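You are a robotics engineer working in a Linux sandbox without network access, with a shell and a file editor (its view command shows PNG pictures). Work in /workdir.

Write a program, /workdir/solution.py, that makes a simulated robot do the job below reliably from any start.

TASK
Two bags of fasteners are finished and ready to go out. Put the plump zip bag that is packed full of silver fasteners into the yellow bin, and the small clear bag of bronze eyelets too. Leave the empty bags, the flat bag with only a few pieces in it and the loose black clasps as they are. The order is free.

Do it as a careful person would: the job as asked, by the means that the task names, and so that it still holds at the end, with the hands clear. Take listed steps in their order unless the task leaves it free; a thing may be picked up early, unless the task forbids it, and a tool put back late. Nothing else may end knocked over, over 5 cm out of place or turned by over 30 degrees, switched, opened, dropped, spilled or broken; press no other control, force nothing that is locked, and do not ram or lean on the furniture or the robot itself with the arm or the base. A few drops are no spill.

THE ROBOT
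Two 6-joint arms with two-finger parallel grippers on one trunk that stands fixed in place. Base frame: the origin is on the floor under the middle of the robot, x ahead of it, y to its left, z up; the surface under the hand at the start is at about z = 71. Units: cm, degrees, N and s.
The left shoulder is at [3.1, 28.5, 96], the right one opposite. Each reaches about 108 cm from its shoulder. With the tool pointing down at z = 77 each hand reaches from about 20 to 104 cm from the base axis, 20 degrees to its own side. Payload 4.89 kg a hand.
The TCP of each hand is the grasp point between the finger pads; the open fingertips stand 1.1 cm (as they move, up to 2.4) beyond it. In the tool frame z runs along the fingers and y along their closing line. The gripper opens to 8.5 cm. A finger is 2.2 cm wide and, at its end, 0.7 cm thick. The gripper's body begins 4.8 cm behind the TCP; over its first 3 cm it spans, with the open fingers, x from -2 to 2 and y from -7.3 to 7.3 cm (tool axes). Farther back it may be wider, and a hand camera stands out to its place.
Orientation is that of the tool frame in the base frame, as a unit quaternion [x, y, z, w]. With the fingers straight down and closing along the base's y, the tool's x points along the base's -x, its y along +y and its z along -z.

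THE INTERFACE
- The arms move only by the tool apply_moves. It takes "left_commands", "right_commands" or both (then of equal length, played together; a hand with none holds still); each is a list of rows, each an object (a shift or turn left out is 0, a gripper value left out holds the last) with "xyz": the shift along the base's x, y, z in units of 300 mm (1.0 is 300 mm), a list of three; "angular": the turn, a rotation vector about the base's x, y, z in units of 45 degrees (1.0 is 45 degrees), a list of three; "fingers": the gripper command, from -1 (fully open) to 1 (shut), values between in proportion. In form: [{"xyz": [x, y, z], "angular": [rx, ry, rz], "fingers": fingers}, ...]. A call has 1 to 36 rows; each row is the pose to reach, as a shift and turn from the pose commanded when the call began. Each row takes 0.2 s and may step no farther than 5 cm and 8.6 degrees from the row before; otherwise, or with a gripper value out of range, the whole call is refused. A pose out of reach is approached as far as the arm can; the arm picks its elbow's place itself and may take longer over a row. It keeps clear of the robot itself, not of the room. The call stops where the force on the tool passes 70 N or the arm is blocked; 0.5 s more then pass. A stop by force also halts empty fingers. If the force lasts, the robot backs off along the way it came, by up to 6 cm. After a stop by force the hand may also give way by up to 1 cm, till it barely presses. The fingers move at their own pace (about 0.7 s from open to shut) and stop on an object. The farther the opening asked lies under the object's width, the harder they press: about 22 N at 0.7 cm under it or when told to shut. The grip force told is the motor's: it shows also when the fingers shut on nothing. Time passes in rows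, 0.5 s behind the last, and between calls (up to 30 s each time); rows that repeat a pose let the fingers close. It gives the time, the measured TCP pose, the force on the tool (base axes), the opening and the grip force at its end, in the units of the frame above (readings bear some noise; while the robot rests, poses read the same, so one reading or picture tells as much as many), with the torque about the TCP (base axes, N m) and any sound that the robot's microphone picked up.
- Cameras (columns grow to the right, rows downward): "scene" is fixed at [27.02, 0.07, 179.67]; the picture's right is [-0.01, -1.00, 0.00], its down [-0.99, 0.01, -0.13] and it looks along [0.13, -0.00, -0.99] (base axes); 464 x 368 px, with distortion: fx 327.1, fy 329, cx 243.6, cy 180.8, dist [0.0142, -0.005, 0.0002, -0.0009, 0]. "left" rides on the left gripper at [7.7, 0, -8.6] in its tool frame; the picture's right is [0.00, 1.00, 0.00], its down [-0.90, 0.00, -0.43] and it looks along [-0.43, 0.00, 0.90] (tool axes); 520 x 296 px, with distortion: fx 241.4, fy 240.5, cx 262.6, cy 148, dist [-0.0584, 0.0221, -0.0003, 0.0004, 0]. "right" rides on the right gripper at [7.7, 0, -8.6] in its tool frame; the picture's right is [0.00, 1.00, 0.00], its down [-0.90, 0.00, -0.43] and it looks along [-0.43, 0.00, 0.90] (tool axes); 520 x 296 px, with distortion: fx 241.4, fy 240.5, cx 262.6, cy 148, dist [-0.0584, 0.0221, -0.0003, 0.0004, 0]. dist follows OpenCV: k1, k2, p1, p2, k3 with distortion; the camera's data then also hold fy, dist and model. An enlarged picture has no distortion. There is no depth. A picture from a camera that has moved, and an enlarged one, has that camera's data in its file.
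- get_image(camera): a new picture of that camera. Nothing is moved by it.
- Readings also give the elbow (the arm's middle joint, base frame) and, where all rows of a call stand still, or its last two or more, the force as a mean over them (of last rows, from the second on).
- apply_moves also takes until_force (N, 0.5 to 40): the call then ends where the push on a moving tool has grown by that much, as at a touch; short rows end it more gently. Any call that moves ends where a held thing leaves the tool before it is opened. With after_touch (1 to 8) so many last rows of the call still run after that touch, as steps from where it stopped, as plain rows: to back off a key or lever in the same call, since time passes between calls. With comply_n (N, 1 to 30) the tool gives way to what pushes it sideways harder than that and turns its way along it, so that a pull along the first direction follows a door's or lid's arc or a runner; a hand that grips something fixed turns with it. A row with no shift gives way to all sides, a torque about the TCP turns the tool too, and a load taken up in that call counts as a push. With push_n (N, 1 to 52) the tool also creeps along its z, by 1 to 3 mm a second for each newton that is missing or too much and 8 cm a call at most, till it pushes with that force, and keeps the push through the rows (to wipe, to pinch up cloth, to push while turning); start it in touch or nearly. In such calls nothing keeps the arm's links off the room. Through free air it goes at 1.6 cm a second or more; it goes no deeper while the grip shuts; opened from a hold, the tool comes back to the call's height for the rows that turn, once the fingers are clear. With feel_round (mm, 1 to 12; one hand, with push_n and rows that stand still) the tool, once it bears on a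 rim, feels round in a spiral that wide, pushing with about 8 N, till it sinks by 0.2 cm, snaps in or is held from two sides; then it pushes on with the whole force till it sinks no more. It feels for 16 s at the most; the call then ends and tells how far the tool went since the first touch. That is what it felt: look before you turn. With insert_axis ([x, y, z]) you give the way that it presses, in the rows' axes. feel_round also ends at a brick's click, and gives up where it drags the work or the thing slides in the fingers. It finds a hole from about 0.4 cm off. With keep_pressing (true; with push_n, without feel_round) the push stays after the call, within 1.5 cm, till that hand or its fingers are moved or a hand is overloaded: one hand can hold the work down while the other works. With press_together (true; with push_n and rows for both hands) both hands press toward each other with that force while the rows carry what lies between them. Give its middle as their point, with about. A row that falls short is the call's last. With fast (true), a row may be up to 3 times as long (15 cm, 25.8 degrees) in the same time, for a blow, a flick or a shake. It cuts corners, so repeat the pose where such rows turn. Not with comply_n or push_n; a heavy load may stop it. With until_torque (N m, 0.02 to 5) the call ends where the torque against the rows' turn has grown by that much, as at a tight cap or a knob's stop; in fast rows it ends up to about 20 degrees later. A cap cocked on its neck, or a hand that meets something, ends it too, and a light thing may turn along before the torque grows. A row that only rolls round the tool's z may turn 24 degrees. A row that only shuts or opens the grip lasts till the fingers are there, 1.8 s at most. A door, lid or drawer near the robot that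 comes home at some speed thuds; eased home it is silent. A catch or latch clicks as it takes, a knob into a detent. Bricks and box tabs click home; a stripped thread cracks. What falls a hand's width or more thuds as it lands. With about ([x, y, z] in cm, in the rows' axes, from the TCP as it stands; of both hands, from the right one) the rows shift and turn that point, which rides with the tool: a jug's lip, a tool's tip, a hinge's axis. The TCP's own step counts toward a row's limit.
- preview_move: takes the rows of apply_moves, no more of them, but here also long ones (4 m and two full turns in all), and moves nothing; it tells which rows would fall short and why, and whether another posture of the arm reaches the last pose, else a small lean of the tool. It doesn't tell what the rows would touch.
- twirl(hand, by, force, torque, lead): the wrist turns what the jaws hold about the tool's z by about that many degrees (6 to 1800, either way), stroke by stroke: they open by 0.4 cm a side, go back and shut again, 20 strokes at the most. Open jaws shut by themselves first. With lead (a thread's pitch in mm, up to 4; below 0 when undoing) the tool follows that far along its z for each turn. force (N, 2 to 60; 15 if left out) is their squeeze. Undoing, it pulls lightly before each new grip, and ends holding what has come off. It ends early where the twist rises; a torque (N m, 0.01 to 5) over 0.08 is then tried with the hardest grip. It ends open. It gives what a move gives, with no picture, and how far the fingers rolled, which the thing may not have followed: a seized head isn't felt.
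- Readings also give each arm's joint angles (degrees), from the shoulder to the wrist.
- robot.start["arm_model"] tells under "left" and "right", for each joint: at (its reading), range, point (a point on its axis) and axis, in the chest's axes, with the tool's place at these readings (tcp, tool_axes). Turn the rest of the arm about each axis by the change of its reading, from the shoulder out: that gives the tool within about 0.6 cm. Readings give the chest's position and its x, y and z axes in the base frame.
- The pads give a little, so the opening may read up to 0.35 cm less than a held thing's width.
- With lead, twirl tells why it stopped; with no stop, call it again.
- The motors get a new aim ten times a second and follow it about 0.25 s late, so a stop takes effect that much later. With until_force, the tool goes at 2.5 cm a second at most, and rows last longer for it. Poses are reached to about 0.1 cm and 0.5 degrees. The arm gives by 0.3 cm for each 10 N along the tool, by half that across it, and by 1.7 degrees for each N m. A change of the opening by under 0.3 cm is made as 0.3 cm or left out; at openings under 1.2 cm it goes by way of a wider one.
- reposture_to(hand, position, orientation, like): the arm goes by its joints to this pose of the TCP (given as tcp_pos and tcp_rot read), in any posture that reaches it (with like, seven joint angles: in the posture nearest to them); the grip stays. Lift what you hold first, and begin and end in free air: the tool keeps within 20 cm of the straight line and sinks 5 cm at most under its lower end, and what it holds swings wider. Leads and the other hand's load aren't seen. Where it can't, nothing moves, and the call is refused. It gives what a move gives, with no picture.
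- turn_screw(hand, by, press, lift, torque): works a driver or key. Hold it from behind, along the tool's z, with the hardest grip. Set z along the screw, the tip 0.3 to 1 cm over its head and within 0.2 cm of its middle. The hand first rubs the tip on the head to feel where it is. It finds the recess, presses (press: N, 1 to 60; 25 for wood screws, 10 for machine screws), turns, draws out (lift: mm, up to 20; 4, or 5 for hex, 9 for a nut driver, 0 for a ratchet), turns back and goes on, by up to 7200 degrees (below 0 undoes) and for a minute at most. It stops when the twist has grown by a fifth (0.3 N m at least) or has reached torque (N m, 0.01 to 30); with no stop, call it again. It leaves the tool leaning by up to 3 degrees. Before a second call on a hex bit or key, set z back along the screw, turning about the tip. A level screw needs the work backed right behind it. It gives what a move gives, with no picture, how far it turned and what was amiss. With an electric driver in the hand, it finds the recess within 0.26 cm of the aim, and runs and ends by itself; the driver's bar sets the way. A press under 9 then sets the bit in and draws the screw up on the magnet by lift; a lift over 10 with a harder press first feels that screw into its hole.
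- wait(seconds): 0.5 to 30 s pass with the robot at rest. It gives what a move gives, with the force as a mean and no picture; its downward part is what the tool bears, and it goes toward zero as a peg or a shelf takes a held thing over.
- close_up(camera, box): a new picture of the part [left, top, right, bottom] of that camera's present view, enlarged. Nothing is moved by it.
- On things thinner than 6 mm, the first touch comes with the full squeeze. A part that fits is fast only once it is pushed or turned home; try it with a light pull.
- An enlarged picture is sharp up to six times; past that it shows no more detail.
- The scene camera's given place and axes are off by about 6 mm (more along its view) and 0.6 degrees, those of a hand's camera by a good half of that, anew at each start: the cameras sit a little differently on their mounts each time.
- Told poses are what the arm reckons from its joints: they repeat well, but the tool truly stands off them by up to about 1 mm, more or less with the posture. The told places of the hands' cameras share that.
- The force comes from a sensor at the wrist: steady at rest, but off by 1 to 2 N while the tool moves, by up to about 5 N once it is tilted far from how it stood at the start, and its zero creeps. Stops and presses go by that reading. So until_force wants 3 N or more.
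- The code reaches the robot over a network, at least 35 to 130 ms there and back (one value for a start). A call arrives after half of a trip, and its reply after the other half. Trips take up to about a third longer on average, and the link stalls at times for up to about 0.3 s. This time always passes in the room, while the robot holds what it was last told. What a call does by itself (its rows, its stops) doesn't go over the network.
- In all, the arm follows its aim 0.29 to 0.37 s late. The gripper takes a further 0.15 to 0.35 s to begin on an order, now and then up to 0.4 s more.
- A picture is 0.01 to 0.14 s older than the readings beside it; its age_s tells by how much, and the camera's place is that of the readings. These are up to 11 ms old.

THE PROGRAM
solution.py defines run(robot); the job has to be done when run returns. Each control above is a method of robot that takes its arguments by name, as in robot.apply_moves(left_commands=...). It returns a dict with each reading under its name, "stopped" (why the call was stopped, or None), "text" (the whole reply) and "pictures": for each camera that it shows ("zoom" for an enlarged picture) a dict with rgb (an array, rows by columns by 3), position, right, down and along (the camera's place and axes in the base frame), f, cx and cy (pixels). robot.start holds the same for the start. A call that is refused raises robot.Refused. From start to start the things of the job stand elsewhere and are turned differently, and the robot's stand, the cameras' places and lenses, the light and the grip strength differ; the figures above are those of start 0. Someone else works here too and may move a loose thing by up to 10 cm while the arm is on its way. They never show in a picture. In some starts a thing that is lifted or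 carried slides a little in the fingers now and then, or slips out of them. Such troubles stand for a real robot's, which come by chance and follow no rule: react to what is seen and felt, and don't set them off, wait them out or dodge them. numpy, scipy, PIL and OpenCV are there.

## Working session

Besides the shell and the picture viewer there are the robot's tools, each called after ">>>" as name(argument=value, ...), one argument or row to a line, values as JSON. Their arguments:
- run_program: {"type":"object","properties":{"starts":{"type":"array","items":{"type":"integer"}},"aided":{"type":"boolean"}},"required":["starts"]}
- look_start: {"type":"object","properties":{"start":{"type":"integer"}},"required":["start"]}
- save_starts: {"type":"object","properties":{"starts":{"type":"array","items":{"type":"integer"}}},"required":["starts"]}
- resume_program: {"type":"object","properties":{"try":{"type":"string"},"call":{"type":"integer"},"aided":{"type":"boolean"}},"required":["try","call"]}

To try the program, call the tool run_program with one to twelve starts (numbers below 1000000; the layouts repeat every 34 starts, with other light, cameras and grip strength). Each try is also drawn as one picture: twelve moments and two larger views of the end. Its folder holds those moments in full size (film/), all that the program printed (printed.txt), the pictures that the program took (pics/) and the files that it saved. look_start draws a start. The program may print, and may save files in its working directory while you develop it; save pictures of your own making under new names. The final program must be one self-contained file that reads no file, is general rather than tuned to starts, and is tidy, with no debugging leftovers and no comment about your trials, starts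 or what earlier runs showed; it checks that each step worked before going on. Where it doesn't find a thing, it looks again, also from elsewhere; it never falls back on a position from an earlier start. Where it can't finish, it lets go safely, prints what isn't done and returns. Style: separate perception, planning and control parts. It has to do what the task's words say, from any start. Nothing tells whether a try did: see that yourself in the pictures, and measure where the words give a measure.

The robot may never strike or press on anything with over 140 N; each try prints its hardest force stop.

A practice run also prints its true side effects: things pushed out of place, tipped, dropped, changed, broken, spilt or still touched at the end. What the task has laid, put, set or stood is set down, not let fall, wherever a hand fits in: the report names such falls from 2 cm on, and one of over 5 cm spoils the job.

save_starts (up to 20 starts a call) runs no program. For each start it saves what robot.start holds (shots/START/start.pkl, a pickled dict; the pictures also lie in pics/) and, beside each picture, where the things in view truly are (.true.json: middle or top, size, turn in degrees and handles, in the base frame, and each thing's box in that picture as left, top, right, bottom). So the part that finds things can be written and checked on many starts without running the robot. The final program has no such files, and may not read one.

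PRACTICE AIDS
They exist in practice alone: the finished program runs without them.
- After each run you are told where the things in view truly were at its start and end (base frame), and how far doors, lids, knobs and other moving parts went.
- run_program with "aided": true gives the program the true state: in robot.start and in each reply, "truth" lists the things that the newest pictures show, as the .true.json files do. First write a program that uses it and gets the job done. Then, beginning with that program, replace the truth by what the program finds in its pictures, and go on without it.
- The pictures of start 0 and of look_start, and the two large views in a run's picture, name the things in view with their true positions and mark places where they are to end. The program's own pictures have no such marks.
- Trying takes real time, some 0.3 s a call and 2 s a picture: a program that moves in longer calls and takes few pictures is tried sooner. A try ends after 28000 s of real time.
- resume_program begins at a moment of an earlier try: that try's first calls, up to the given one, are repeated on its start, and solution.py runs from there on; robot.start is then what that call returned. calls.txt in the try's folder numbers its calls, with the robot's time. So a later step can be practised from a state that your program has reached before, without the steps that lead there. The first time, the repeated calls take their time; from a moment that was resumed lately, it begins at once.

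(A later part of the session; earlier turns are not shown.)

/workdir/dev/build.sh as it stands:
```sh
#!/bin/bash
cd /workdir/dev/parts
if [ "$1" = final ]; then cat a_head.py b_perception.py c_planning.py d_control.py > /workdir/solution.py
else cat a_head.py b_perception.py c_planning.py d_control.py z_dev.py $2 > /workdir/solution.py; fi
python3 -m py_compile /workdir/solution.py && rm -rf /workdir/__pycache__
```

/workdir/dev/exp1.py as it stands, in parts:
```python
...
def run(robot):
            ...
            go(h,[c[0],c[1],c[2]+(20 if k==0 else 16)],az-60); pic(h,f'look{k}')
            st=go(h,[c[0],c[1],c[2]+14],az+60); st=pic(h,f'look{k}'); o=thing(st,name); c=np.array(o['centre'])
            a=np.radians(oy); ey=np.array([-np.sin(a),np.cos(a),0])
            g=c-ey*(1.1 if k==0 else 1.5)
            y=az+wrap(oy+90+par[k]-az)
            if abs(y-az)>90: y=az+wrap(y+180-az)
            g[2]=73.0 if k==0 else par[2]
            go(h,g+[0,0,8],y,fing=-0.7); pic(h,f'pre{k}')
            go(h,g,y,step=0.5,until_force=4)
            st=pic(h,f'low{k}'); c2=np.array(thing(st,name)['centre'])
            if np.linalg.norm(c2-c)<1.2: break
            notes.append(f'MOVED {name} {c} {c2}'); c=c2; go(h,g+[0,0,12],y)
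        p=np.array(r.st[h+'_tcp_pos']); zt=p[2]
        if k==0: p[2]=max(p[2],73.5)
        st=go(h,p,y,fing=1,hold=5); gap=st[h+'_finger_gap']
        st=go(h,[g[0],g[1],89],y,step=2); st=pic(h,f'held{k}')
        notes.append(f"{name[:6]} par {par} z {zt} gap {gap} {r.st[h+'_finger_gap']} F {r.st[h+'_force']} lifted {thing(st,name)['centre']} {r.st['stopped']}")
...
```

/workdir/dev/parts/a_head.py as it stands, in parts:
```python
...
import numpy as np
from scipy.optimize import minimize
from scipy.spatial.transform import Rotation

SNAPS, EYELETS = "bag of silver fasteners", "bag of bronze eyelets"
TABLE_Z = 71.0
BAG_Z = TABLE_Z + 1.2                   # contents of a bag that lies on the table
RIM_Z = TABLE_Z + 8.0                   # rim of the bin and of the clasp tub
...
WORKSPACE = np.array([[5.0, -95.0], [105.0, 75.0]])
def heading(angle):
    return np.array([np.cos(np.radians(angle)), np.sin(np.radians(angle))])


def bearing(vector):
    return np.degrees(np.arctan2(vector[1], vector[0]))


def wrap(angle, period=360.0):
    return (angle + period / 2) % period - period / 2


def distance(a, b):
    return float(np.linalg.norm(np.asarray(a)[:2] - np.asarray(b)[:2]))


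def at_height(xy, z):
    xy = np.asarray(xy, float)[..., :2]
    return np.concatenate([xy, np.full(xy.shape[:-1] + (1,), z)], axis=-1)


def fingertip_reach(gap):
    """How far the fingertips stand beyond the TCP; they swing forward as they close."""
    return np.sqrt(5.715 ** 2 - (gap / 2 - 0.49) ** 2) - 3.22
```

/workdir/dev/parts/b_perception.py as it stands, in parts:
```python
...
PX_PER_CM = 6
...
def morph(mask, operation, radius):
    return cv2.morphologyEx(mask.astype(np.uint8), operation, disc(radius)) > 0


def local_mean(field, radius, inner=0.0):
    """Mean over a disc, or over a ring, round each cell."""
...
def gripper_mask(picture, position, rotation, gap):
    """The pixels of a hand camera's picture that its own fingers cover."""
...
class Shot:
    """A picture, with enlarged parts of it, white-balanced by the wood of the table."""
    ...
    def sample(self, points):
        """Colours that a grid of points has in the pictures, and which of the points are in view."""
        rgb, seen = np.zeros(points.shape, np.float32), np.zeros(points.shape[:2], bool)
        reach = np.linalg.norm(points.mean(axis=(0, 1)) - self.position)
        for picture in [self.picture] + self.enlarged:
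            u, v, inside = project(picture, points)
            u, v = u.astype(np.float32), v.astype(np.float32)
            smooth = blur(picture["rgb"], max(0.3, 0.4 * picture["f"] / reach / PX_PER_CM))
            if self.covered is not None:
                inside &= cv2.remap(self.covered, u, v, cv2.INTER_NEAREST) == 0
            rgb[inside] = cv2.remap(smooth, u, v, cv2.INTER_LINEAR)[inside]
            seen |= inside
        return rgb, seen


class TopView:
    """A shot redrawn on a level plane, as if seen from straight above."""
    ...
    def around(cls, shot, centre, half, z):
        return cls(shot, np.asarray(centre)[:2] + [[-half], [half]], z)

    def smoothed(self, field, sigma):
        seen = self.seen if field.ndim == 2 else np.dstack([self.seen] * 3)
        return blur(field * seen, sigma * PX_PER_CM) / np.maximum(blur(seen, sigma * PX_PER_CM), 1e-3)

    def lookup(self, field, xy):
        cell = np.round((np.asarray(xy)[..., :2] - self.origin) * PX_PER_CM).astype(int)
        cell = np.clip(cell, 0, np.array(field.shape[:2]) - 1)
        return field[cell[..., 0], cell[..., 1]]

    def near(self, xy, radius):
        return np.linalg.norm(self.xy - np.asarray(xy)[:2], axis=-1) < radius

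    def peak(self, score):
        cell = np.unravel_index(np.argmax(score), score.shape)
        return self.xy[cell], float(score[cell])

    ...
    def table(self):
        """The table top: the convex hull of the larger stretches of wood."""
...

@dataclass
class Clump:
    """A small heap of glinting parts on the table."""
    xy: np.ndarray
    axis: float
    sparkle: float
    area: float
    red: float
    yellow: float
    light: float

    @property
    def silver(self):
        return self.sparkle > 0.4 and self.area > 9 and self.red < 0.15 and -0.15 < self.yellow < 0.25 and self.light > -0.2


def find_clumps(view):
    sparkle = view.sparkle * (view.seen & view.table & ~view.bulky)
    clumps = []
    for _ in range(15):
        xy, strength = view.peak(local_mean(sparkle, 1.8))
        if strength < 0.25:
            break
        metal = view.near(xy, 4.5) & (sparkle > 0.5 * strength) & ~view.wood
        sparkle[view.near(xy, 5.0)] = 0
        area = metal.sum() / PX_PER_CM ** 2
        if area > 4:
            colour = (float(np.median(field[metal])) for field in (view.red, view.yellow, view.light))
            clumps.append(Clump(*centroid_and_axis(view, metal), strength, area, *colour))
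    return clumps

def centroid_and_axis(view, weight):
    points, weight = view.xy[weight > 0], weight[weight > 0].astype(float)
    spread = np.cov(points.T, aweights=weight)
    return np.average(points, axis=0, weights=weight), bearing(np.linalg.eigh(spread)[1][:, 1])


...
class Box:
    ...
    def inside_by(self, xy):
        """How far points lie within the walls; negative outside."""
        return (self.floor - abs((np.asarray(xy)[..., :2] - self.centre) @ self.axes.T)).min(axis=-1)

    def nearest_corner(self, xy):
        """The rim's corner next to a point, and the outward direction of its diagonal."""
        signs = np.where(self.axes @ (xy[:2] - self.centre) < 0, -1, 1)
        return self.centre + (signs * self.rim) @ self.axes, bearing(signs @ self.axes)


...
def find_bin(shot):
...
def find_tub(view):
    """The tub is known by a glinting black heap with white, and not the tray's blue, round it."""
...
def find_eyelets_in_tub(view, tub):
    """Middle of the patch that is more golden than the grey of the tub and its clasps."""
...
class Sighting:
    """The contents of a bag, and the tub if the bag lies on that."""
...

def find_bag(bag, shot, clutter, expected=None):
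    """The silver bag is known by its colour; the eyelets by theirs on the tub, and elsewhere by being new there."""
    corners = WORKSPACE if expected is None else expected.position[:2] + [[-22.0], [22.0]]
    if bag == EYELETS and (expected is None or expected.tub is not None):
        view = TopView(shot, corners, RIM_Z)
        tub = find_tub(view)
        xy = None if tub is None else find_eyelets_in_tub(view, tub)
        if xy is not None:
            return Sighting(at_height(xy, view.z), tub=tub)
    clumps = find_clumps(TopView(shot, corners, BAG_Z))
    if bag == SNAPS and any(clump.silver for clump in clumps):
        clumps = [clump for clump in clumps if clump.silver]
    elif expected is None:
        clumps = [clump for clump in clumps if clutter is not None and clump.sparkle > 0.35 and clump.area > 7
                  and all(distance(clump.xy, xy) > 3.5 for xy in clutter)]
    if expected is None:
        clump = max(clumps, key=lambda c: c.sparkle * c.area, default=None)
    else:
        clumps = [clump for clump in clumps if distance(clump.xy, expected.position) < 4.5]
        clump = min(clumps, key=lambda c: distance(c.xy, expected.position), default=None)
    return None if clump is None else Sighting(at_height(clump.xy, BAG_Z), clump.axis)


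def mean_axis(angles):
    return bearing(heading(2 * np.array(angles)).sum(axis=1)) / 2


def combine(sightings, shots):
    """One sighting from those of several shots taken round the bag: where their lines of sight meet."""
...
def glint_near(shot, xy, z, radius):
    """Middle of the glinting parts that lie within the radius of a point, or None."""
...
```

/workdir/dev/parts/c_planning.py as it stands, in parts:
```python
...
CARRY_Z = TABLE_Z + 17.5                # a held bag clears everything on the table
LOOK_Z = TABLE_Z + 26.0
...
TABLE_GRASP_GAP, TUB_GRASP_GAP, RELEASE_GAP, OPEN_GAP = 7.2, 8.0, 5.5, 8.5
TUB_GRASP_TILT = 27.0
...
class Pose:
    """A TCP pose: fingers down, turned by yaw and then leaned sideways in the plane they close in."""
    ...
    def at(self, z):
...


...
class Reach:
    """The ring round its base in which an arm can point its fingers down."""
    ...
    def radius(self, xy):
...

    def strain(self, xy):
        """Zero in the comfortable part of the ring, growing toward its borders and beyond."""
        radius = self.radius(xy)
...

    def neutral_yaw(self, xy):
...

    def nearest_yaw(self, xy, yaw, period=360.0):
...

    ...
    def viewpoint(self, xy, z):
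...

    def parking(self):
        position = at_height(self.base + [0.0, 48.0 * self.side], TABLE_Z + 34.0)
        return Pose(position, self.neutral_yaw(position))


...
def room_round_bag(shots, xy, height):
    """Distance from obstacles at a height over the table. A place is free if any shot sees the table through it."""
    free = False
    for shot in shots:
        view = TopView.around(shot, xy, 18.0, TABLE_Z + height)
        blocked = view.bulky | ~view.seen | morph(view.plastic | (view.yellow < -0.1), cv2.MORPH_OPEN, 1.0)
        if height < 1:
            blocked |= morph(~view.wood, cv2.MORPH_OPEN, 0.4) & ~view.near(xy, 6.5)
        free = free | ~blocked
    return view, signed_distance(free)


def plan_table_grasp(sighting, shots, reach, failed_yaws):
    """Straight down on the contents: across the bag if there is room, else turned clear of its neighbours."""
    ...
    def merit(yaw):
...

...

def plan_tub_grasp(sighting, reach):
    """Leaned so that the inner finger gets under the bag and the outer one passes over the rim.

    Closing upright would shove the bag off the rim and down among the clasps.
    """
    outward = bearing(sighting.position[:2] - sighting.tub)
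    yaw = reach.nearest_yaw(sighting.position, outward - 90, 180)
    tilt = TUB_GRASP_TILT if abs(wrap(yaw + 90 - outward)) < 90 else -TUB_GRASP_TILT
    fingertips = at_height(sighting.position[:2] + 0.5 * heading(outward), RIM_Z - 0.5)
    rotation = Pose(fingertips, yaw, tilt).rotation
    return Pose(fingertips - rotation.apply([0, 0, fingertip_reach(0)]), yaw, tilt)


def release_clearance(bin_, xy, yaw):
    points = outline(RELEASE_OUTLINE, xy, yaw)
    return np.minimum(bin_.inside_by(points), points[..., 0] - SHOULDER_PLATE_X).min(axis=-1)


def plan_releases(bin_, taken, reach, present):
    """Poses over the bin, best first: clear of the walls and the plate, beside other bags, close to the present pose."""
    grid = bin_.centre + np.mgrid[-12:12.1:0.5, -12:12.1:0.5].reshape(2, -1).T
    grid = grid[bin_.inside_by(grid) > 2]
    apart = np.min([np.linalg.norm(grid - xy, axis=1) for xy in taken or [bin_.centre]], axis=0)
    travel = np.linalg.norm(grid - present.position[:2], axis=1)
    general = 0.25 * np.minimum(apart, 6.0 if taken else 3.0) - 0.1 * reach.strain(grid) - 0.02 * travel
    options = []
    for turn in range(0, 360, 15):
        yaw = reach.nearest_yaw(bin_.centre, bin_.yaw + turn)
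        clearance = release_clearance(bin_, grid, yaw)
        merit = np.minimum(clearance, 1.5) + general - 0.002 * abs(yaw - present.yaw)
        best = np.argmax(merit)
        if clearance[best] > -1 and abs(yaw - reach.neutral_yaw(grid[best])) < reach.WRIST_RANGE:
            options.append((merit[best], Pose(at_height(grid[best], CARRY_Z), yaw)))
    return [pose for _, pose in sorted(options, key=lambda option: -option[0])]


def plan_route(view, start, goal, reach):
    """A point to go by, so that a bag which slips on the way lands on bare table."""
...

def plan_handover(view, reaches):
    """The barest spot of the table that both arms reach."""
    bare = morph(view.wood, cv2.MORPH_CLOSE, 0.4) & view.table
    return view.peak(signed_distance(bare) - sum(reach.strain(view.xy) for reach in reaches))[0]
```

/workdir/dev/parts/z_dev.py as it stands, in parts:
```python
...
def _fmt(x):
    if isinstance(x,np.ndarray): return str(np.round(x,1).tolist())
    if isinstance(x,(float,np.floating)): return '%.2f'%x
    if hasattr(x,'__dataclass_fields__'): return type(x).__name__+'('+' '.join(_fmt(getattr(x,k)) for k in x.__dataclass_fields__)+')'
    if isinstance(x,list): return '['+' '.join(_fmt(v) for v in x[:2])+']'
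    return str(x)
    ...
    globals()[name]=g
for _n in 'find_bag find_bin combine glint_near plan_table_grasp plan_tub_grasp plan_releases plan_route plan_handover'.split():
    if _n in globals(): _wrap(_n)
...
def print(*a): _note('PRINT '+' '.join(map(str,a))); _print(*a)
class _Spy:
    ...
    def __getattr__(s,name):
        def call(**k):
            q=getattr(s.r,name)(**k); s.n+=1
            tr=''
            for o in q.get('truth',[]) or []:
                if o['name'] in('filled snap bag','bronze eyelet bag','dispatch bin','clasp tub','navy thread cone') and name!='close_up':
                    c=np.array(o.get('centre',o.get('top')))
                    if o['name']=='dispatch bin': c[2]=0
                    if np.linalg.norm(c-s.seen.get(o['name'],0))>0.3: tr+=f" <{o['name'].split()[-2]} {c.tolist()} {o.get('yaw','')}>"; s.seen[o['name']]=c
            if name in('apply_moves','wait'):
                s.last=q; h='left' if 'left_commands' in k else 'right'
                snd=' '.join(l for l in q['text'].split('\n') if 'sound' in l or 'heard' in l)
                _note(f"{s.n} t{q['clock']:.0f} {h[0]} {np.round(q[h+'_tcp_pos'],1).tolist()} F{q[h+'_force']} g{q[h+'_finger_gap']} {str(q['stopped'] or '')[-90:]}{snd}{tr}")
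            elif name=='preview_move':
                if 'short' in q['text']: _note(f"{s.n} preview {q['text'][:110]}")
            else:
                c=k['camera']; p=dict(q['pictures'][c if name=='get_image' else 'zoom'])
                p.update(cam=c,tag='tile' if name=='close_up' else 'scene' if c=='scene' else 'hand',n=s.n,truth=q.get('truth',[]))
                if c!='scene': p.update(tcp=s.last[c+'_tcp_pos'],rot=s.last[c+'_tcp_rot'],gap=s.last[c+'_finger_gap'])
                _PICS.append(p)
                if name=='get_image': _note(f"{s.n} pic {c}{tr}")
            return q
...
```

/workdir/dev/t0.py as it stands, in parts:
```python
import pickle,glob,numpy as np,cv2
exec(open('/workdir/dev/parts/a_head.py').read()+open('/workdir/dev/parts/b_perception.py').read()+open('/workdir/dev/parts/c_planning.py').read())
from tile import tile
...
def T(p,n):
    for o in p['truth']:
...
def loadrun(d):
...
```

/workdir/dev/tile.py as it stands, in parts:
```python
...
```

View /workdir/dev/v.png

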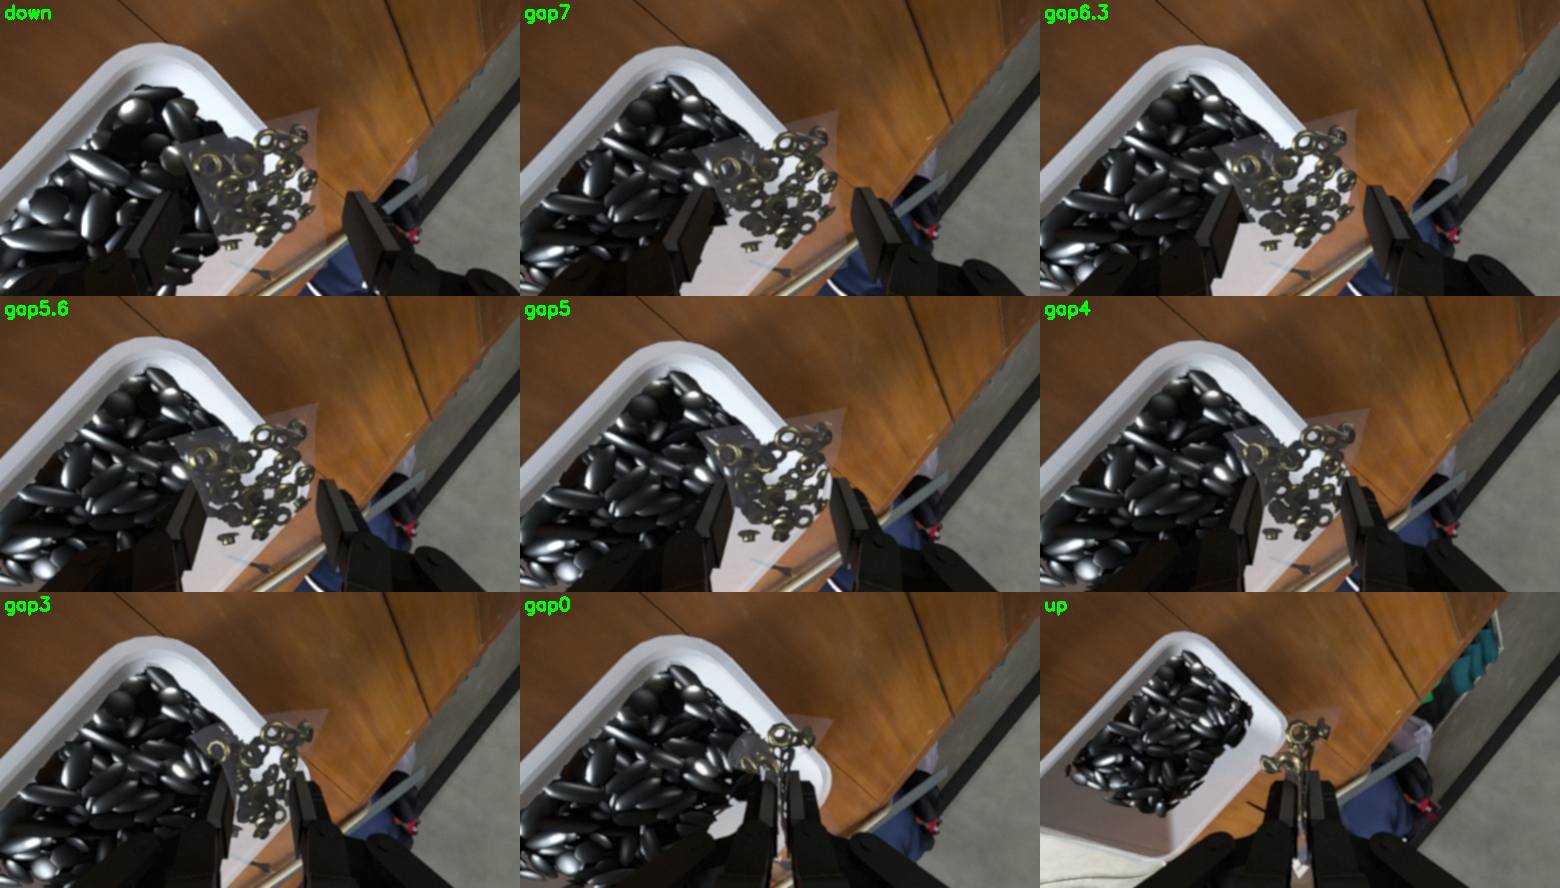

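```bash
cd /workdir/dev/parts; python3 - <<'EOF'
import re
s=open('a_head.py').read()
s=s.replace("from scipy.optimize import minimize\n","")
open('a_head.py','w').write(s)

s=open('b_perception.py').read()
a=s.index("@dataclass\nclass Clump:"); b=s.index("def centroid_and_axis")
s=s[:a]+'''@dataclass
class Clump:
    """The contents of a bag that lies on the table."""
    xy: np.ndarray
    axis: float
    yellow: float


def find_clumps(view):
    """Small heaps of glinting parts, all of one metal, that are not the edge of some container."""
    sparkle = view.sparkle * (view.seen & view.table & ~view.bulky)
    crowding = local_mean(view.bulky & view.seen, 5.0)
    clumps = []
    for _ in range(20):
        xy, strength = view.peak(local_mean(sparkle, 1.8))
        if strength < 0.25:
            break
        metal = view.near(xy, 4.5) & (sparkle > 0.5 * strength) & ~view.wood & ~view.plastic
        sparkle[view.near(xy, 5.0)] = 0
        if metal.sum() < 7 * PX_PER_CM ** 2 or view.lookup(crowding, xy) > 0.2:
            continue
        red, yellow, light = (field[metal] for field in (view.red, view.yellow, view.light))
        mottle = np.hypot(*(np.ptp(np.percentile(colour, [12, 88])) for colour in (red, yellow)))
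        if mottle < 0.35 and -0.12 < np.median(yellow) < 0.35 and np.median(light) > -0.25:
            clumps.append(Clump(*centroid_and_axis(view, metal), float(np.median(yellow))))
    return clumps


'''+s[b:]
a=s.index("def find_bag("); b=s.index("def mean_axis")
s=s[:a]+'''def find_bag(bag, shot, near=None):
    """Search the whole table, or the neighbourhood of a point. Bronze is the yellower of the two metals."""
    corners = WORKSPACE if near is None else near[:2] + [[-22.0], [22.0]]
    if bag == EYELETS:
        view = TopView(shot, corners, RIM_Z)
        tub = find_tub(view)
        xy = None if tub is None else find_eyelets_in_tub(view, tub)
        if xy is not None:
            return Sighting(at_height(xy, view.z), tub=tub)
    clumps = sorted(find_clumps(TopView(shot, corners, BAG_Z)), key=lambda c: c.yellow, reverse=bag == EYELETS)
    return Sighting(at_height(clumps[0].xy, BAG_Z), clumps[0].axis) if clumps else None


'''+s[b:]
s+='''

def bin_share(shot, xy):
    """How much of the ground round a point is the bin's plastic rather than wood."""
    view = TopView.around(shot, xy, 6.0, TABLE_Z + 0.4)
    return view.plastic.sum() / max((view.plastic | view.wood).sum(), 1)
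'''
open('b_perception.py','w').write(s)

s=open('c_planning.py').read()
s=s.replace('''    def parking(self):
        position = at_height(self.base + [0.0, 48.0 * self.side], TABLE_Z + 34.0)
''','''    def parking(self):
        """Out of the scene camera's view, and out of the other arm's way to the bin."""
        position = at_height(self.base + 48.0 * heading(120.0 if self.side > 0 else -90.0), TABLE_Z + 34.0)
''')
s=s.replace('''        blocked = view.bulky | ~view.seen | morph(view.plastic | (view.yellow < -0.1), cv2.MORPH_OPEN, 1.0)
        if height < 1:
            blocked |= morph(~view.wood, cv2.MORPH_OPEN, 0.4) & ~view.near(xy, 6.5)
        free = free | ~blocked
''','''        foreign = ~view.wood & (view.plastic | (view.smoothed(view.light, 0.4) < -0.25) | ~view.near(xy, 6.5))
        free = free | (view.seen & ~view.bulky & ~morph(foreign, cv2.MORPH_OPEN, 0.4 if height < 1 else 1.0))
''')
a=s.index("def plan_tub_grasp"); b=s.index("def release_clearance")
s=s[:a]+'''def plan_tub_grasp(sighting, reach):
    """Along the diagonal of the tub's corner, leaned so that the inner finger gets under the bag and the outer one
    passes over the rim. Closing upright would shove the bag off the rim and down among the clasps."""
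    corner, outward = sighting.tub.nearest_corner(sighting.position)
    inset = np.clip((corner - sighting.position[:2]) @ heading(outward) - 0.5, 3.2, 4.5)
    fingertips = at_height(corner - inset * heading(outward), RIM_Z - 0.5)
    yaw = reach.nearest_yaw(fingertips, outward - 90, 180)
    tilt = TUB_GRASP_TILT if abs(wrap(yaw + 90 - outward)) < 90 else -TUB_GRASP_TILT
    return Pose(fingertips - Pose(fingertips, yaw, tilt).rotation.apply([0, 0, fingertip_reach(0)]), yaw, tilt)


'''+s[b:]
s=s.replace('''        best = np.argmax(merit)
        if clearance[best] > -1 and abs(yaw - reach.neutral_yaw(grid[best])) < reach.WRIST_RANGE:
            options.append((merit[best], Pose(at_height(grid[best], CARRY_Z), yaw)))
''','''        free = (clearance > -1) & (abs(yaw - reach.neutral_yaw(bin_.centre)) < reach.WRIST_RANGE)
        while free.any():
            best = np.argmax(np.where(free, merit, -np.inf))
            options.append((merit[best], Pose(at_height(grid[best], CARRY_Z), yaw)))
            free &= np.linalg.norm(grid - grid[best], axis=1) > 3.0
''')
s=s.replace("def plan_handover(view, reaches):\n    \"\"\"The barest spot of the table that both arms reach.\"\"\"","def plan_spare_spot(view, reaches):\n    \"\"\"The barest spot of the table that the arms reach.\"\"\"")
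open('c_planning.py','w').write(s)
EOF
cat > d_control.py <<'EOF'
# -------------------------------------------------------------------------------- control

ROW_STEP, ROW_TURN, ROWS_PER_CALL = 4.5, 7.5, 24
TOUCH_FORCE = 4.0
HELD_GAP, THICK_GAP = 0.1, 1.0          # shut on a bag and nothing else, the opening lies between these
ATTEMPTS = 7


class Setback(Exception):
    """A step did not work out."""


class Slip(Setback):
    def __init__(self):
        super().__init__("the bag slipped out of the fingers")


class Arm:
    def __init__(self, robot, name):
        self.robot, self.name, self.reading = robot, name, robot.start
        shoulder = np.array(robot.start["arm_model"][name]["point"][0]) @ np.array(robot.start["chest axes"])
        self.reach = Reach((shoulder + robot.start["chest position"])[:2], 1 if name == "left" else -1)
        self.shut = False

    @property
    def position(self):
        return np.array(self.reading[f"{self.name}_tcp_pos"], float)

    @property
    def rotation(self):
        return Rotation.from_quat(self.reading[f"{self.name}_tcp_rot"])

    @property
    def gap(self):
        return self.reading[f"{self.name}_finger_gap"]

    @property
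    def holding(self):
        return self.shut and self.gap > HELD_GAP

    @property
    def pose(self):
        x_axis, y_axis, _ = self.rotation.as_matrix().T
        yaw = self.reach.nearest_yaw(self.position, bearing(-x_axis))
        return Pose(self.position, yaw, np.degrees(np.arcsin(y_axis[2])))

    def rows(self, poses):
        return [{"xyz": ((pose.position - self.position) / 30).tolist(),
                 "angular": ((pose.rotation * self.rotation.inv()).as_rotvec(degrees=True) / 45).tolist()}
                for pose in poses]

    def apply(self, rows, **options):
        self.reading = self.robot.apply_moves(**{f"{self.name}_commands": rows}, **options)
        return self.reading["stopped"]

    def path(self, goal, step, round_base):
        """Poses from here to the goal, in a straight line or swinging round the arm's base."""
        start, base = self.pose, self.reach.base
        length = np.linalg.norm(goal.position - start.position)
        angles = [bearing(pose.position[:2] - base) for pose in (start, goal)]
        radii = [self.reach.radius(pose.position) for pose in (start, goal)]
        if round_base:
            length = np.linalg.norm([np.radians(angles[1] - angles[0]) * max(radii), radii[1] - radii[0],
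                                     goal.position[2] - start.position[2]])
        turn = np.hypot(goal.yaw - start.yaw, goal.tilt - start.tilt)
        count = int(np.ceil(max(length / step, turn / ROW_TURN, 1)))
        poses = []
        for t in np.arange(1, count + 1) / count:
            position = start.position + t * (goal.position - start.position)
            if round_base:
                position[:2] = base + np.interp(t, [0, 1], radii) * heading(np.interp(t, [0, 1], angles))
            poses.append(Pose(position, start.yaw + t * (goal.yaw - start.yaw), start.tilt + t * (goal.tilt - start.tilt)))
        return poses

    def move(self, goal, step=ROW_STEP, round_base=False, touch=None):
        """Go to a pose. Given a touch force, stop on meeting something and tell whether that happened."""
        while True:
            poses = self.path(goal, step, round_base)
            held, part = self.holding, poses[:ROWS_PER_CALL]
            stopped = self.apply(self.rows(part), **({"until_force": touch} if touch else {}))
            if "left the tool" in str(stopped) or (held and not self.holding):
                raise Slip()
            if stopped and touch:
                return True
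            if stopped or np.linalg.norm(self.position - part[-1].position) > 2.5:
                raise Setback(f"the {self.name} arm fell short ({stopped or 'out of reach'})")
            if len(part) == len(poses):
                return False

    def can_reach(self, goal):
        poses = self.path(goal.at(self.position[2]), np.inf, False)
        rows = self.rows([poses[len(poses) // 2], poses[-1], goal])
        return "fall short" not in self.robot.preview_move(**{f"{self.name}_commands": rows})["text"]

    def set_gap(self, *gaps):
        """Take the fingers through the openings, with a pause at each."""
        self.apply([{"fingers": 1 - 2 * gap / OPEN_GAP} for gap in gaps for _ in range(5)])
        self.shut = gaps[-1] == 0

    def rise(self, z):
        if self.position[2] < z - 0.5:
            self.move(self.pose.at(z), step=2.5)

    def travel(self, goal):
        self.rise(CARRY_Z)
        self.move(goal, round_base=True)

    def park(self):
        if distance(self.position, self.reach.parking().position) > 3:
            self.travel(self.reach.parking())

    def look(self):
        self.reading = {**self.reading, **self.robot.get_image(camera=self.name)}
        picture = self.reading["pictures"][self.name]
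        return Shot(picture, covered=gripper_mask(picture, self.position, self.rotation, self.gap))


class Job:
    def __init__(self, robot):
        self.robot = robot
        self.arms = [Arm(robot, "right"), Arm(robot, "left")]
        self.overview = None            # the table as the scene camera last saw it
        self.bin = None
        self.placed = {}                # bag -> where it lies in the bin
        self.failed_yaws = []

    # Looking

    def survey(self):
        for arm in self.arms:
            arm.park()
        picture = self.robot.get_image(camera="scene")["pictures"]["scene"]
        height, width = picture["rgb"].shape[:2]
        boxes = [[width * i // 3, height * j // 3, width * (i + 1) // 3, height * (j + 1) // 3]
                 for i in range(3) for j in range(3)]
        shot = Shot(picture, [self.robot.close_up(camera="scene", box=box)["pictures"]["zoom"] for box in boxes])
        self.overview = TopView(shot, WORKSPACE, BAG_Z)
        return shot

    def shots_of_table(self):
        """The scene camera's shot, and then, for as long as more are wanted, the hands' from all over the table."""
        yield self.survey()
        for arm in self.arms:
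            for xy in np.mgrid[30:75:22, -55:30:40].reshape(2, -1).T:
                if min(self.arms, key=lambda a: a.reach.radius(xy)) is arm:
                    arm.travel(Pose(arm.reach.viewpoint(xy, LOOK_Z + 8), 0.0))
                    yield arm.look()
            arm.park()

    def search(self, bag):
        sighting, bin_ = None, None
        for shot in self.shots_of_table():
            sighting = sighting or find_bag(bag, shot)
            bin_ = bin_ or find_bin(shot)
            if sighting and bin_:
                self.bin = bin_
                return sighting
        raise Setback("the bag was not found" if bin_ else "the bin was not found")

    def inspect(self, arm, bag, sighting):
        """Look at the bag from three sides, which also cancels the error of the camera's mount."""
        position = arm.reach.viewpoint(sighting.position, LOOK_Z)
        shots = []
        for turn in (-120, 0, 120):
            arm.travel(Pose(position, arm.reach.neutral_yaw(position) + turn))
            shots.append(arm.look())
        pairs = [(found, shot) for shot in shots if (found := find_bag(bag, shot, sighting.position))]
        sighting = combine(*zip(*pairs)) if len(pairs) > 1 else None
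        if sighting is None:
            raise Setback("the bag is no longer where it was seen")
        return sighting, shots

    # Picking

    def choose_arm(self, sighting):
        able = [arm for arm in self.arms if arm.reach.radius(sighting.position) < Reach.FAR]
        if not able:
            raise Setback("the bag is out of reach")
        chosen = min(able, key=lambda arm: arm.reach.strain(sighting.position) + 3 * arm.reach.strain(self.bin.centre))
        for arm in self.arms:
            if arm is not chosen:
                arm.park()
        return chosen

    def grip_on_table(self, arm, sighting, shots):
        grasp = plan_table_grasp(sighting, shots, arm.reach, self.failed_yaws)
        arm.set_gap(TABLE_GRASP_GAP)
        arm.move(Pose(arm.reach.viewpoint(grasp.position, CARRY_Z), grasp.yaw))
        arm.move(grasp.at(CARRY_Z - 3))
        touched = arm.move(grasp, step=0.5, touch=TOUCH_FORCE)
        middle = glint_near(arm.look(), grasp.position, grasp.position[2] - 1.3, 3.0)
        if middle is None or distance(middle, grasp.position) > 2.0:
            raise Setback("the bag is not between the fingers")
        self.failed_yaws.append(grasp.yaw)
        if touched and arm.position[2] > grasp.position[2] + 1.0:
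            raise Setback("the hand met something on its way down")
        if touched:
            arm.move(grasp.at(arm.position[2] + 0.3))
        arm.set_gap(0.0)

    def grip_on_tub(self, arm, sighting):
        grasp = plan_tub_grasp(sighting, arm.reach)
        arm.set_gap(TUB_GRASP_GAP)
        arm.move(grasp.at(grasp.position[2] + 10))
        arm.move(grasp.at(grasp.position[2] + 5), step=2.0)
        touched = arm.move(grasp, step=0.4, touch=TOUCH_FORCE)
        if touched and arm.position[2] > grasp.position[2] + 0.7:
            raise Setback("the hand met something on its way down")
        middle = find_eyelets_in_tub(TopView.around(arm.look(), sighting.position, 12.0, RIM_Z + 0.5), sighting.tub)
        if middle is None or distance(middle, sighting.position) > 3.0:
            raise Setback("the bag is not between the fingers")
        arm.set_gap(7.0, 6.3, 5.6, 5.0, 4.0, 3.0, 0.0)      # in steps, so that the clasps settle instead of jamming

    def pick(self, bag):
        sighting = self.search(bag)
        arm = self.choose_arm(sighting)
        arm.set_gap(OPEN_GAP)
        sighting, shots = self.inspect(arm, bag, sighting)
        if sighting.tub is None:
            self.grip_on_table(arm, sighting, shots)
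        else:
            self.grip_on_tub(arm, sighting)
        if not HELD_GAP < arm.gap < THICK_GAP:
            reason = "the fingers closed on " + ("more than the bag" if arm.holding else "nothing")
            arm.set_gap(RELEASE_GAP)
            raise Setback(reason)
        arm.move(arm.pose.at(arm.position[2] + 4), step=1.0)
        arm.move(Pose(at_height(arm.position, CARRY_Z), arm.pose.yaw), step=2.0)
        self.failed_yaws.clear()
        return arm

    # Placing

    def carry(self, arm, goal):
        arm.rise(CARRY_Z)
        via = plan_route(self.overview, arm.position, goal.position, arm.reach)
        arm.move(Pose(at_height(via, CARRY_Z), (arm.pose.yaw + goal.yaw) / 2), step=3.0)
        arm.move(goal, step=3.0)

    def choose_release(self, arm):
        poses = plan_releases(self.bin, list(self.placed.values()), arm.reach, arm.pose)
        return next((pose for pose in poses[:40] if arm.can_reach(pose.at(TABLE_Z + 3))), None)

    def lower(self, arm):
        """Lower the bag till it is borne; False if it meets something well above the ground."""
        pose = arm.pose
        touched = arm.move(pose.at(TABLE_Z + 5.5), step=0.5, touch=3.0)
        if touched and arm.position[2] > TABLE_Z + 6.5:
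            return False
        if touched or arm.move(pose.at(TABLE_Z + 2.9), step=0.2, touch=3.0):
            arm.move(pose.at(arm.position[2] + 0.15))
        return True

    def let_go(self, arm):
        arm.set_gap(RELEASE_GAP)
        arm.move(arm.pose.at(arm.position[2] + 5), step=1.0)
        arm.rise(LOOK_Z - 3)

    def put_aside(self, arm):
        spot = plan_spare_spot(self.overview, [a.reach for a in self.arms])
        self.carry(arm, Pose(at_height(spot, CARRY_Z), arm.reach.nearest_yaw(spot, arm.pose.yaw, 180)))
        self.lower(arm)
        self.let_go(arm)

    def lower_into_bin(self, arm):
        """Look at the bin anew until the hand is well over it, and again before letting go: it may have been moved."""
        for attempt in range(ATTEMPTS):
            arm.rise(CARRY_Z)
            if attempt:
                self.bin = find_bin(arm.look()) or self.bin
            release = self.choose_release(arm)
            if release is None:
                self.put_aside(arm)
                raise Setback("this arm cannot reach into the bin")
            settled = attempt and distance(release.position, arm.position) < 1.5 and abs(release.yaw - arm.pose.yaw) < 20
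            if attempt:
                arm.move(release, step=3.0)
            else:
                self.carry(arm, release)
            if settled and self.lower(arm) and bin_share(arm.look(), arm.position) > 0.5:
                return
        raise Setback("the bag could not be lowered into the bin")

    def confirm(self, arm, bag):
        """Check that the bag lies in the bin, under the hand."""
        shot = arm.look()
        self.bin = find_bin(shot) or self.bin
        middle = glint_near(shot, arm.position, BAG_Z + 0.4, 4.0)
        if middle is None or self.bin.inside_by(middle) < 0:
            raise Setback("the bag does not lie in the bin")
        self.placed[bag] = middle

    def place(self, arm, bag):
        try:
            self.lower_into_bin(arm)
        except Slip:
            if self.bin.inside_by(arm.position) < -3:
                raise
            print(f"The {bag} slipped out over the bin.")
        self.let_go(arm)
        self.confirm(arm, bag)

    # The whole job

    def holder(self):
        return next((arm for arm in self.arms if arm.holding), None)

    def deliver(self, bag):
        self.place(self.holder() or self.pick(bag), bag)

    def review(self):
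        """Strike off every bag that is still to be seen outside the bin."""
        shot = self.survey()
        for bag in list(self.placed):
            if find_bag(bag, shot):
                del self.placed[bag]
                break

    def attempt(self, step, *arguments):
        try:
            step(*arguments)
            return True
        except (Setback, self.robot.Refused) as setback:
            print(f"Setback: {setback}")
            return False

    def run(self):
        attempts = {SNAPS: ATTEMPTS, EYELETS: ATTEMPTS}
        while due := [bag for bag in attempts if attempts[bag] and bag not in self.placed]:
            bag = due[0]
            attempts[bag] -= 1
            self.attempt(self.deliver, bag)
            if not attempts[bag] and self.holder():
                self.attempt(self.put_aside, self.holder())
            if len(self.placed) == len(attempts):
                self.attempt(self.review)
        for arm in self.arms:
            self.attempt(arm.park)
        for bag in attempts:
            print(f"The {bag} is in the bin." if bag in self.placed else f"Not done: the {bag} is not in the bin.")


def run(robot):
    Job(robot).run()
EOF
sed -i 's/plan_route plan_handover/plan_route plan_spare_spot bin_share find_eyelets_in_tub/' z_dev.py
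python3 - <<'EOF'
s=open('z_dev.py').read()
s=s.replace("{snd}{tr}\")","{snd}{tr}\"+(' TEXT '+q['text'][:260].replace('\\n',' ') if 'short' in q['text'] else ''))")
s=s.replace("return type(x).__name__+'('+' '.join(_fmt(getattr(x,k)) for k in x.__dataclass_fields__)+')'","return type(x).__name__+'('+' '.join(_fmt(getattr(x,k)) for k in x.__dataclass_fields__ if k not in('rim','floor'))+')'")
open('z_dev.py','w').write(s)
EOF
cd ..; cat > v13.py <<'EOF'
from t0 import *
import sys
from multiprocessing import Pool
dirs=sum([sorted(glob.glob('../runs/'+g)) for g in sys.argv[1:]],[])
def one(d):
    out=[];S,L=loadrun(d); last={}
    for p,sh in L:
        for n in('filled snap bag','bronze eyelet bag'):
            if T(p,n): last[n]=T(p,n)['centre']
        if p['cam']=='scene' and not sh.enlarged: continue
        if p['cam']!='scene' and (p['tcp'][2]<85 or p['gap']<7): continue
        v=TopView(sh,WORKSPACE,BAG_Z); K=find_clumps(v)
        on={n:c for n,c in last.items() if 70<c[2]<74 and v.lookup(local_mean(v.seen,3),np.array(c))>0.95 and v.lookup(local_mean(v.plastic,8),np.array(c))<0.4}
        for k in K:
            if not any(distance(k.xy,c)<4 for c in last.values()): out.append(f'{d[8:]} {p.get("n")} {p["cam"]} FALSE {k}')
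        for n,c in on.items():
            out.append('ok' if any(distance(k.xy,c)<4 for k in K) else f'{d[8:]} {p.get("n")} {p["cam"]} MISS {n} {c}')
    return out
if __name__=='__main__':
    R=sum(Pool(2).map(one,dirs),[]); print(R.count('ok'),'ok'); print('\n'.join(r for r in R if r!='ok'))
EOF
time python3 v13.py '008_*' '014_*'
```

```text
82 ok
014_start112 77 scene MISS filled snap bag [31.5, 24.3, 72.4]
014_start112 106 scene MISS filled snap bag [31.5, 24.3, 72.4]
014_start112 135 scene MISS filled snap bag [31.5, 24.3, 72.4]
014_start112 164 scene MISS filled snap bag [31.5, 24.3, 72.4]
014_start112 193 scene MISS filled snap bag [31.5, 24.3, 72.4]
014_start112 213 scene MISS filled snap bag [31.5, 24.3, 72.4]
014_start112 242 scene MISS filled snap bag [31.5, 24.3, 72.4]
real	0m34.819s
user	0m49.429s
sys	0m2.668s
```

```bash
cd /workdir; dev/build.sh
```

```text
(no output)
```

>>> run_program(
  starts=[100,104,109,112,120,122],
  aided=true,
)

```text
start 100: the program ran to its end; ended at 174 s after 101 calls; force stops 0; side effects: none; picture: runs/016_start100/film.png
truly, at the start (base frame, cm): filled snap bag middle [53.0, 27.1, 71.9], turned -40.0 degrees; dispatch bin top [35.4, 13.6, 71.4], turned 21.0 degrees; bronze eyelet bag middle [71.1, -15.2, 79.6], turned -170.0 degrees; navy thread cone middle [50.5, -10.2, 76.6], turned 135.0 degrees; clasp tub middle [64.5, -16.0, 75.0], turned 130.0 degrees; snap tray middle [62.7, 40.0, 73.5], turned 132.0 degrees; stray snap socket middle [49.4, 36.6, 71.2], turned 135.0 degrees; snap socket middle [66.6, 36.1, 71.6], turned 95.0 degrees; snap stud middle [67.0, 34.9, 71.6], turned 55.0 degrees; part-filled zip bag middle [67.3, 35.0, 71.6]; snap socket middle [68.2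, 34.1, 71.6], turned 15.0 degrees; snap socket middle [68.1, 35.6, 71.6], turned -65.0 degrees; snap stud middle [69.2, 34.9, 71.6], turned -105.0 degrees; snap socket middle [68.7, 37.7, 71.6], turned -145.0 degrees; snap stud middle [69.2, 36.4, 71.6], turned 175.0 degrees; snap socket middle [70.3, 35.6, 71.6], turned 135.0 degrees
truly, at the end (base frame, cm): filled snap bag middle [34.8, 16.7, 72.2]; dispatch bin top [35.4, 13.6, 71.4], turned 21.0 degrees; bronze eyelet bag middle [36.4, 10.8, 72.5]
The bag of silver fasteners is in the bin.
The bag of bronze eyelets is in the bin.

start 104: the program ran to its end; ended at 858 s after 556 calls; force stops 0; side effects: none; picture: runs/016_start104/film.png
truly, at the start (base frame, cm): filled snap bag middle [61.8, 21.8, 71.9], turned -113.0 degrees; dispatch bin top [19.9, 26.0, 71.3], turned 26.0 degrees; bronze eyelet bag middle [74.6, -18.8, 79.6], turned -170.0 degrees; dispatch bin middle [19.8, 26.0, 74.9], turned 26.0 degrees; bright brass button middle [41.2, 31.4, 71.3], turned -165.0 degrees; flat antique brass button middle [40.4, 33.2, 71.3], turned 135.0 degrees; dark-faced brass button middle [40.7, 35.1, 71.3], turned -145.0 degrees; flat antique brass button middle [39.1, 36.6, 71.3], turned 175.0 degrees; dished antique brass button middle [42.6, 34.1, 71.3], turned 155.0 degrees; bright brass button middle [41.2, 37.3, 71.3], turned -125.0 degrees; pearl-faced button middle [43.2, 36.1, 71.3], turned -105.0 degrees; small button middle [46.7, 42.8, 71.2], turned 135.0 degrees; navy thread cone middle [54.0, -13.8, 76.6], turned 135.0 degrees; stray snap socket middle [52.9, 33.1, 71.2], turned 135.0 degrees; small button middle [46.6, 44.5, 71.2], turned 166.0 degrees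; small button middle [45.8, 45.8, 71.2], turned -163.0 degrees
truly, at the end (base frame, cm): filled snap bag middle [54.7, 9.5, 72.0]; dispatch bin top [19.9, 26.0, 71.3], turned 26.0 degrees; bronze eyelet bag middle [45.4, 20.9, 71.9]
Setback: the bag is not between the fingers
Setback: the bag could not be lowered into the bin
Setback: the bag could not be lowered into the bin
Setback: the bag could not be lowered into the bin
Setback: the bag could not be lowered into the bin
Setback: the bag could not be lowered into the bin
Setback: the bag could not be lowered into the bin
Setback: the bag is not between the fingers
Setback: the bag is not between the fingers
Setback: the bag is not between the fingers
Setback: the bag is not between the fingers
Setback: the bag is not between the fingers
Setback: the bag could not be lowered into the bin
Setback: the bag could not be lowered into the bin
Not done: the bag of silver fasteners is not in the bin.
Not done: the bag of bronze eyelets is not in the bin.

start 109: the program ran to its end; ended at 185 s after 107 calls; force stops 0; side effects: none; picture: runs/016_start109/film.png
truly, at the start (base frame, cm): filled snap bag middle [32.8, 10.8, 71.9], turned 179.0 degrees; dispatch bin top [17.4, 29.2, 71.3], turned 132.0 degrees; bronze eyelet bag middle [71.1, -15.3, 79.6], turned -170.0 degrees; bright brass button middle [37.7, 35.0, 71.3], turned -165.0 degrees; flat antique brass button middle [36.8, 36.7, 71.3], turned 135.0 degrees; dispatch bin middle [17.4, 29.2, 74.9], turned 132.0 degrees; dark-faced brass button middle [37.1, 38.6, 71.3], turned -145.0 degrees; dished antique brass button middle [39.1, 37.7, 71.3], turned 155.0 degrees; flat antique brass button middle [35.5, 40.1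, 71.3], turned 175.0 degrees; pearl-faced button middle [39.7, 39.7, 71.3], turned -105.0 degrees; bright brass button middle [37.7, 40.8, 71.3], turned -125.0 degrees; stray snap socket middle [49.4, 36.6, 71.2], turned 135.0 degrees; navy thread cone middle [50.5, -10.3, 76.6], turned 135.0 degrees; small button middle [43.2, 46.3, 71.2], turned 135.0 degrees; small button middle [44.6, 46.8, 71.2], turned -132.0 degrees; small button middle [46.0, 46.0, 71.2], turned -101.0 degrees
truly, at the end (base frame, cm): filled snap bag middle [24.3, 29.6, 72.3]; dispatch bin top [17.8, 29.5, 71.3], turned 135.0 degrees; bronze eyelet bag middle [23.4, 31.6, 73.0]
The bag of silver fasteners is in the bin.
The bag of bronze eyelets is in the bin.

start 112: the program ran to its end; ended at 484 s after 288 calls; force stops 0; side effects: none; picture: runs/016_start112/film.png
truly, at the start (base frame, cm): filled snap bag middle [51.1, -10.9, 71.9], turned -60.0 degrees; dispatch bin top [33.5, 26.4, 71.4], turned 136.0 degrees; bronze eyelet bag middle [78.1, -22.3, 79.6], turned -170.0 degrees; navy thread cone middle [57.5, -17.3, 76.6], turned 135.0 degrees; clasp tub middle [71.6, -23.1, 75.0], turned 130.0 degrees; stray snap socket middle [56.4, 29.5, 71.2], turned 135.0 degrees; snap tray middle [69.7, 33.0, 73.5], turned 132.0 degrees; dished antique brass button middle [48.3, 31.0, 71.3], turned 162.0 degrees; snap stud middle [74.1, 27.8, 71.6], turned 55.0 degrees; snap socket middle [73.7, 29.1, 71.6], turned 95.0 degrees; part-filled zip bag middle [74.4, 28.0, 71.6]; snap socket middle [75.2, 27.0, 71.6], turned 15.0 degrees; snap socket middle [75.2, 28.5, 71.6], turned -65.0 degrees; snap stud middle [74.7, 29.8, 71.6], turned -25.0 degrees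; pearl-faced button middle [47.0, 33.1, 71.3], turned -102.0 degrees; snap stud middle [76.3, 27.8, 71.6], turned -105.0 degrees
truly, at the end (base frame, cm): filled snap bag middle [34.0, 24.2, 72.3]; dispatch bin top [33.6, 26.4, 71.4], turned 136.0 degrees; bronze eyelet bag middle [59.3, 9.8, 72.0]
Setback: the bag is not between the fingers
Setback: the bag is not between the fingers
Setback: the bag is not between the fingers
Setback: the bag is not between the fingers
Setback: the bag is not between the fingers
Setback: the bag is not between the fingers
Setback: the bag could not be lowered into the bin
The bag of silver fasteners is in the bin.
Not done: the bag of bronze eyelets is not in the bin.

start 120: the program ran to its end; ended at 178 s after 101 calls; force stops 0; side effects: none; picture: runs/016_start120/film.png
truly, at the start (base frame, cm): filled snap bag middle [47.3, 7.6, 71.9], turned -154.0 degrees; dispatch bin top [19.8, 25.4, 71.3], turned 32.0 degrees; bronze eyelet bag middle [74.6, -18.8, 79.6], turned -170.0 degrees; dispatch bin middle [19.7, 25.4, 74.9], turned 32.0 degrees; bright brass button middle [41.2, 31.4, 71.3], turned -165.0 degrees; flat antique brass button middle [40.4, 33.2, 71.3], turned 135.0 degrees; dark-faced brass button middle [40.7, 35.1, 71.3], turned -145.0 degrees; flat antique brass button middle [39.1, 36.6, 71.3], turned 175.0 degrees; dished antique brass button middle [42.6, 34.1, 71.3], turned 155.0 degrees; bright brass button middle [41.2, 37.3, 71.3], turned -125.0 degrees; pearl-faced button middle [43.2, 36.1, 71.3], turned -105.0 degrees; small button middle [46.7, 42.8, 71.2], turned 135.0 degrees; navy thread cone middle [54.0, -13.8, 76.6], turned 135.0 degrees; stray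 snap socket middle [52.9, 33.1, 71.2], turned 135.0 degrees; small button middle [46.6, 44.5, 71.2], turned 166.0 degrees; small button middle [48.1, 43.2, 71.2], turned -132.0 degrees
truly, at the end (base frame, cm): filled snap bag middle [24.7, 25.3, 72.2]; dispatch bin top [19.7, 25.5, 71.3], turned 32.0 degrees; bronze eyelet bag middle [22.5, 22.1, 72.5]
The bag of silver fasteners is in the bin.
The bag of bronze eyelets is in the bin.

start 122: the program ran to its end; ended at 689 s after 446 calls; force stops 0; side effects: none; picture: runs/016_start122/film.png
truly, at the start (base frame, cm): filled snap bag middle [57.5, 21.5, 71.9], turned -100.0 degrees; dispatch bin top [21.3, 29.0, 71.3], turned 46.0 degrees; bronze eyelet bag middle [74.6, -11.7, 79.6], turned -170.0 degrees; dispatch bin middle [21.3, 29.0, 74.9], turned 46.0 degrees; bright brass button middle [41.2, 38.5, 71.3], turned -165.0 degrees; flat antique brass button middle [40.4, 40.3, 71.3], turned 135.0 degrees; dark-faced brass button middle [40.7, 42.2, 71.3], turned -145.0 degrees; dished antique brass button middle [42.6, 41.2, 71.3], turned 155.0 degrees; flat antique brass button middle [39.1, 43.7, 71.3], turned 175.0 degrees; bright brass button middle [41.2, 44.3, 71.3], turned -125.0 degrees; pearl-faced button middle [43.2, 43.2, 71.3], turned -105.0 degrees; stray snap socket middle [52.9, 40.1, 71.2], turned 135.0 degrees; small button middle [46.7, 49.9, 71.2], turned 135.0 degrees; navy thread cone middle [54.0, -6.7, 76.6], turned 135.0 degrees; small button middle [48.1, 50.3, 71.2], turned -132.0 degrees; small button middle [49.5, 49.6, 71.2], turned -101.0 degrees
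truly, at the end (base frame, cm): filled snap bag middle [24.6, 27.3, 71.8]; dispatch bin top [21.3, 29.0, 71.3], turned 46.0 degrees; bronze eyelet bag middle [24.3, 27.3, 72.7]
Setback: the bag is not between the fingers
Setback: the bag could not be lowered into the bin
Setback: the bag could not be lowered into the bin
Setback: the bag could not be lowered into the bin
Setback: the bag could not be lowered into the bin
The bag of silver fasteners slipped out over the bin.
Setback: the bag could not be lowered into the bin
The bag of silver fasteners is in the bin.
The bag of bronze eyelets is in the bin.
```

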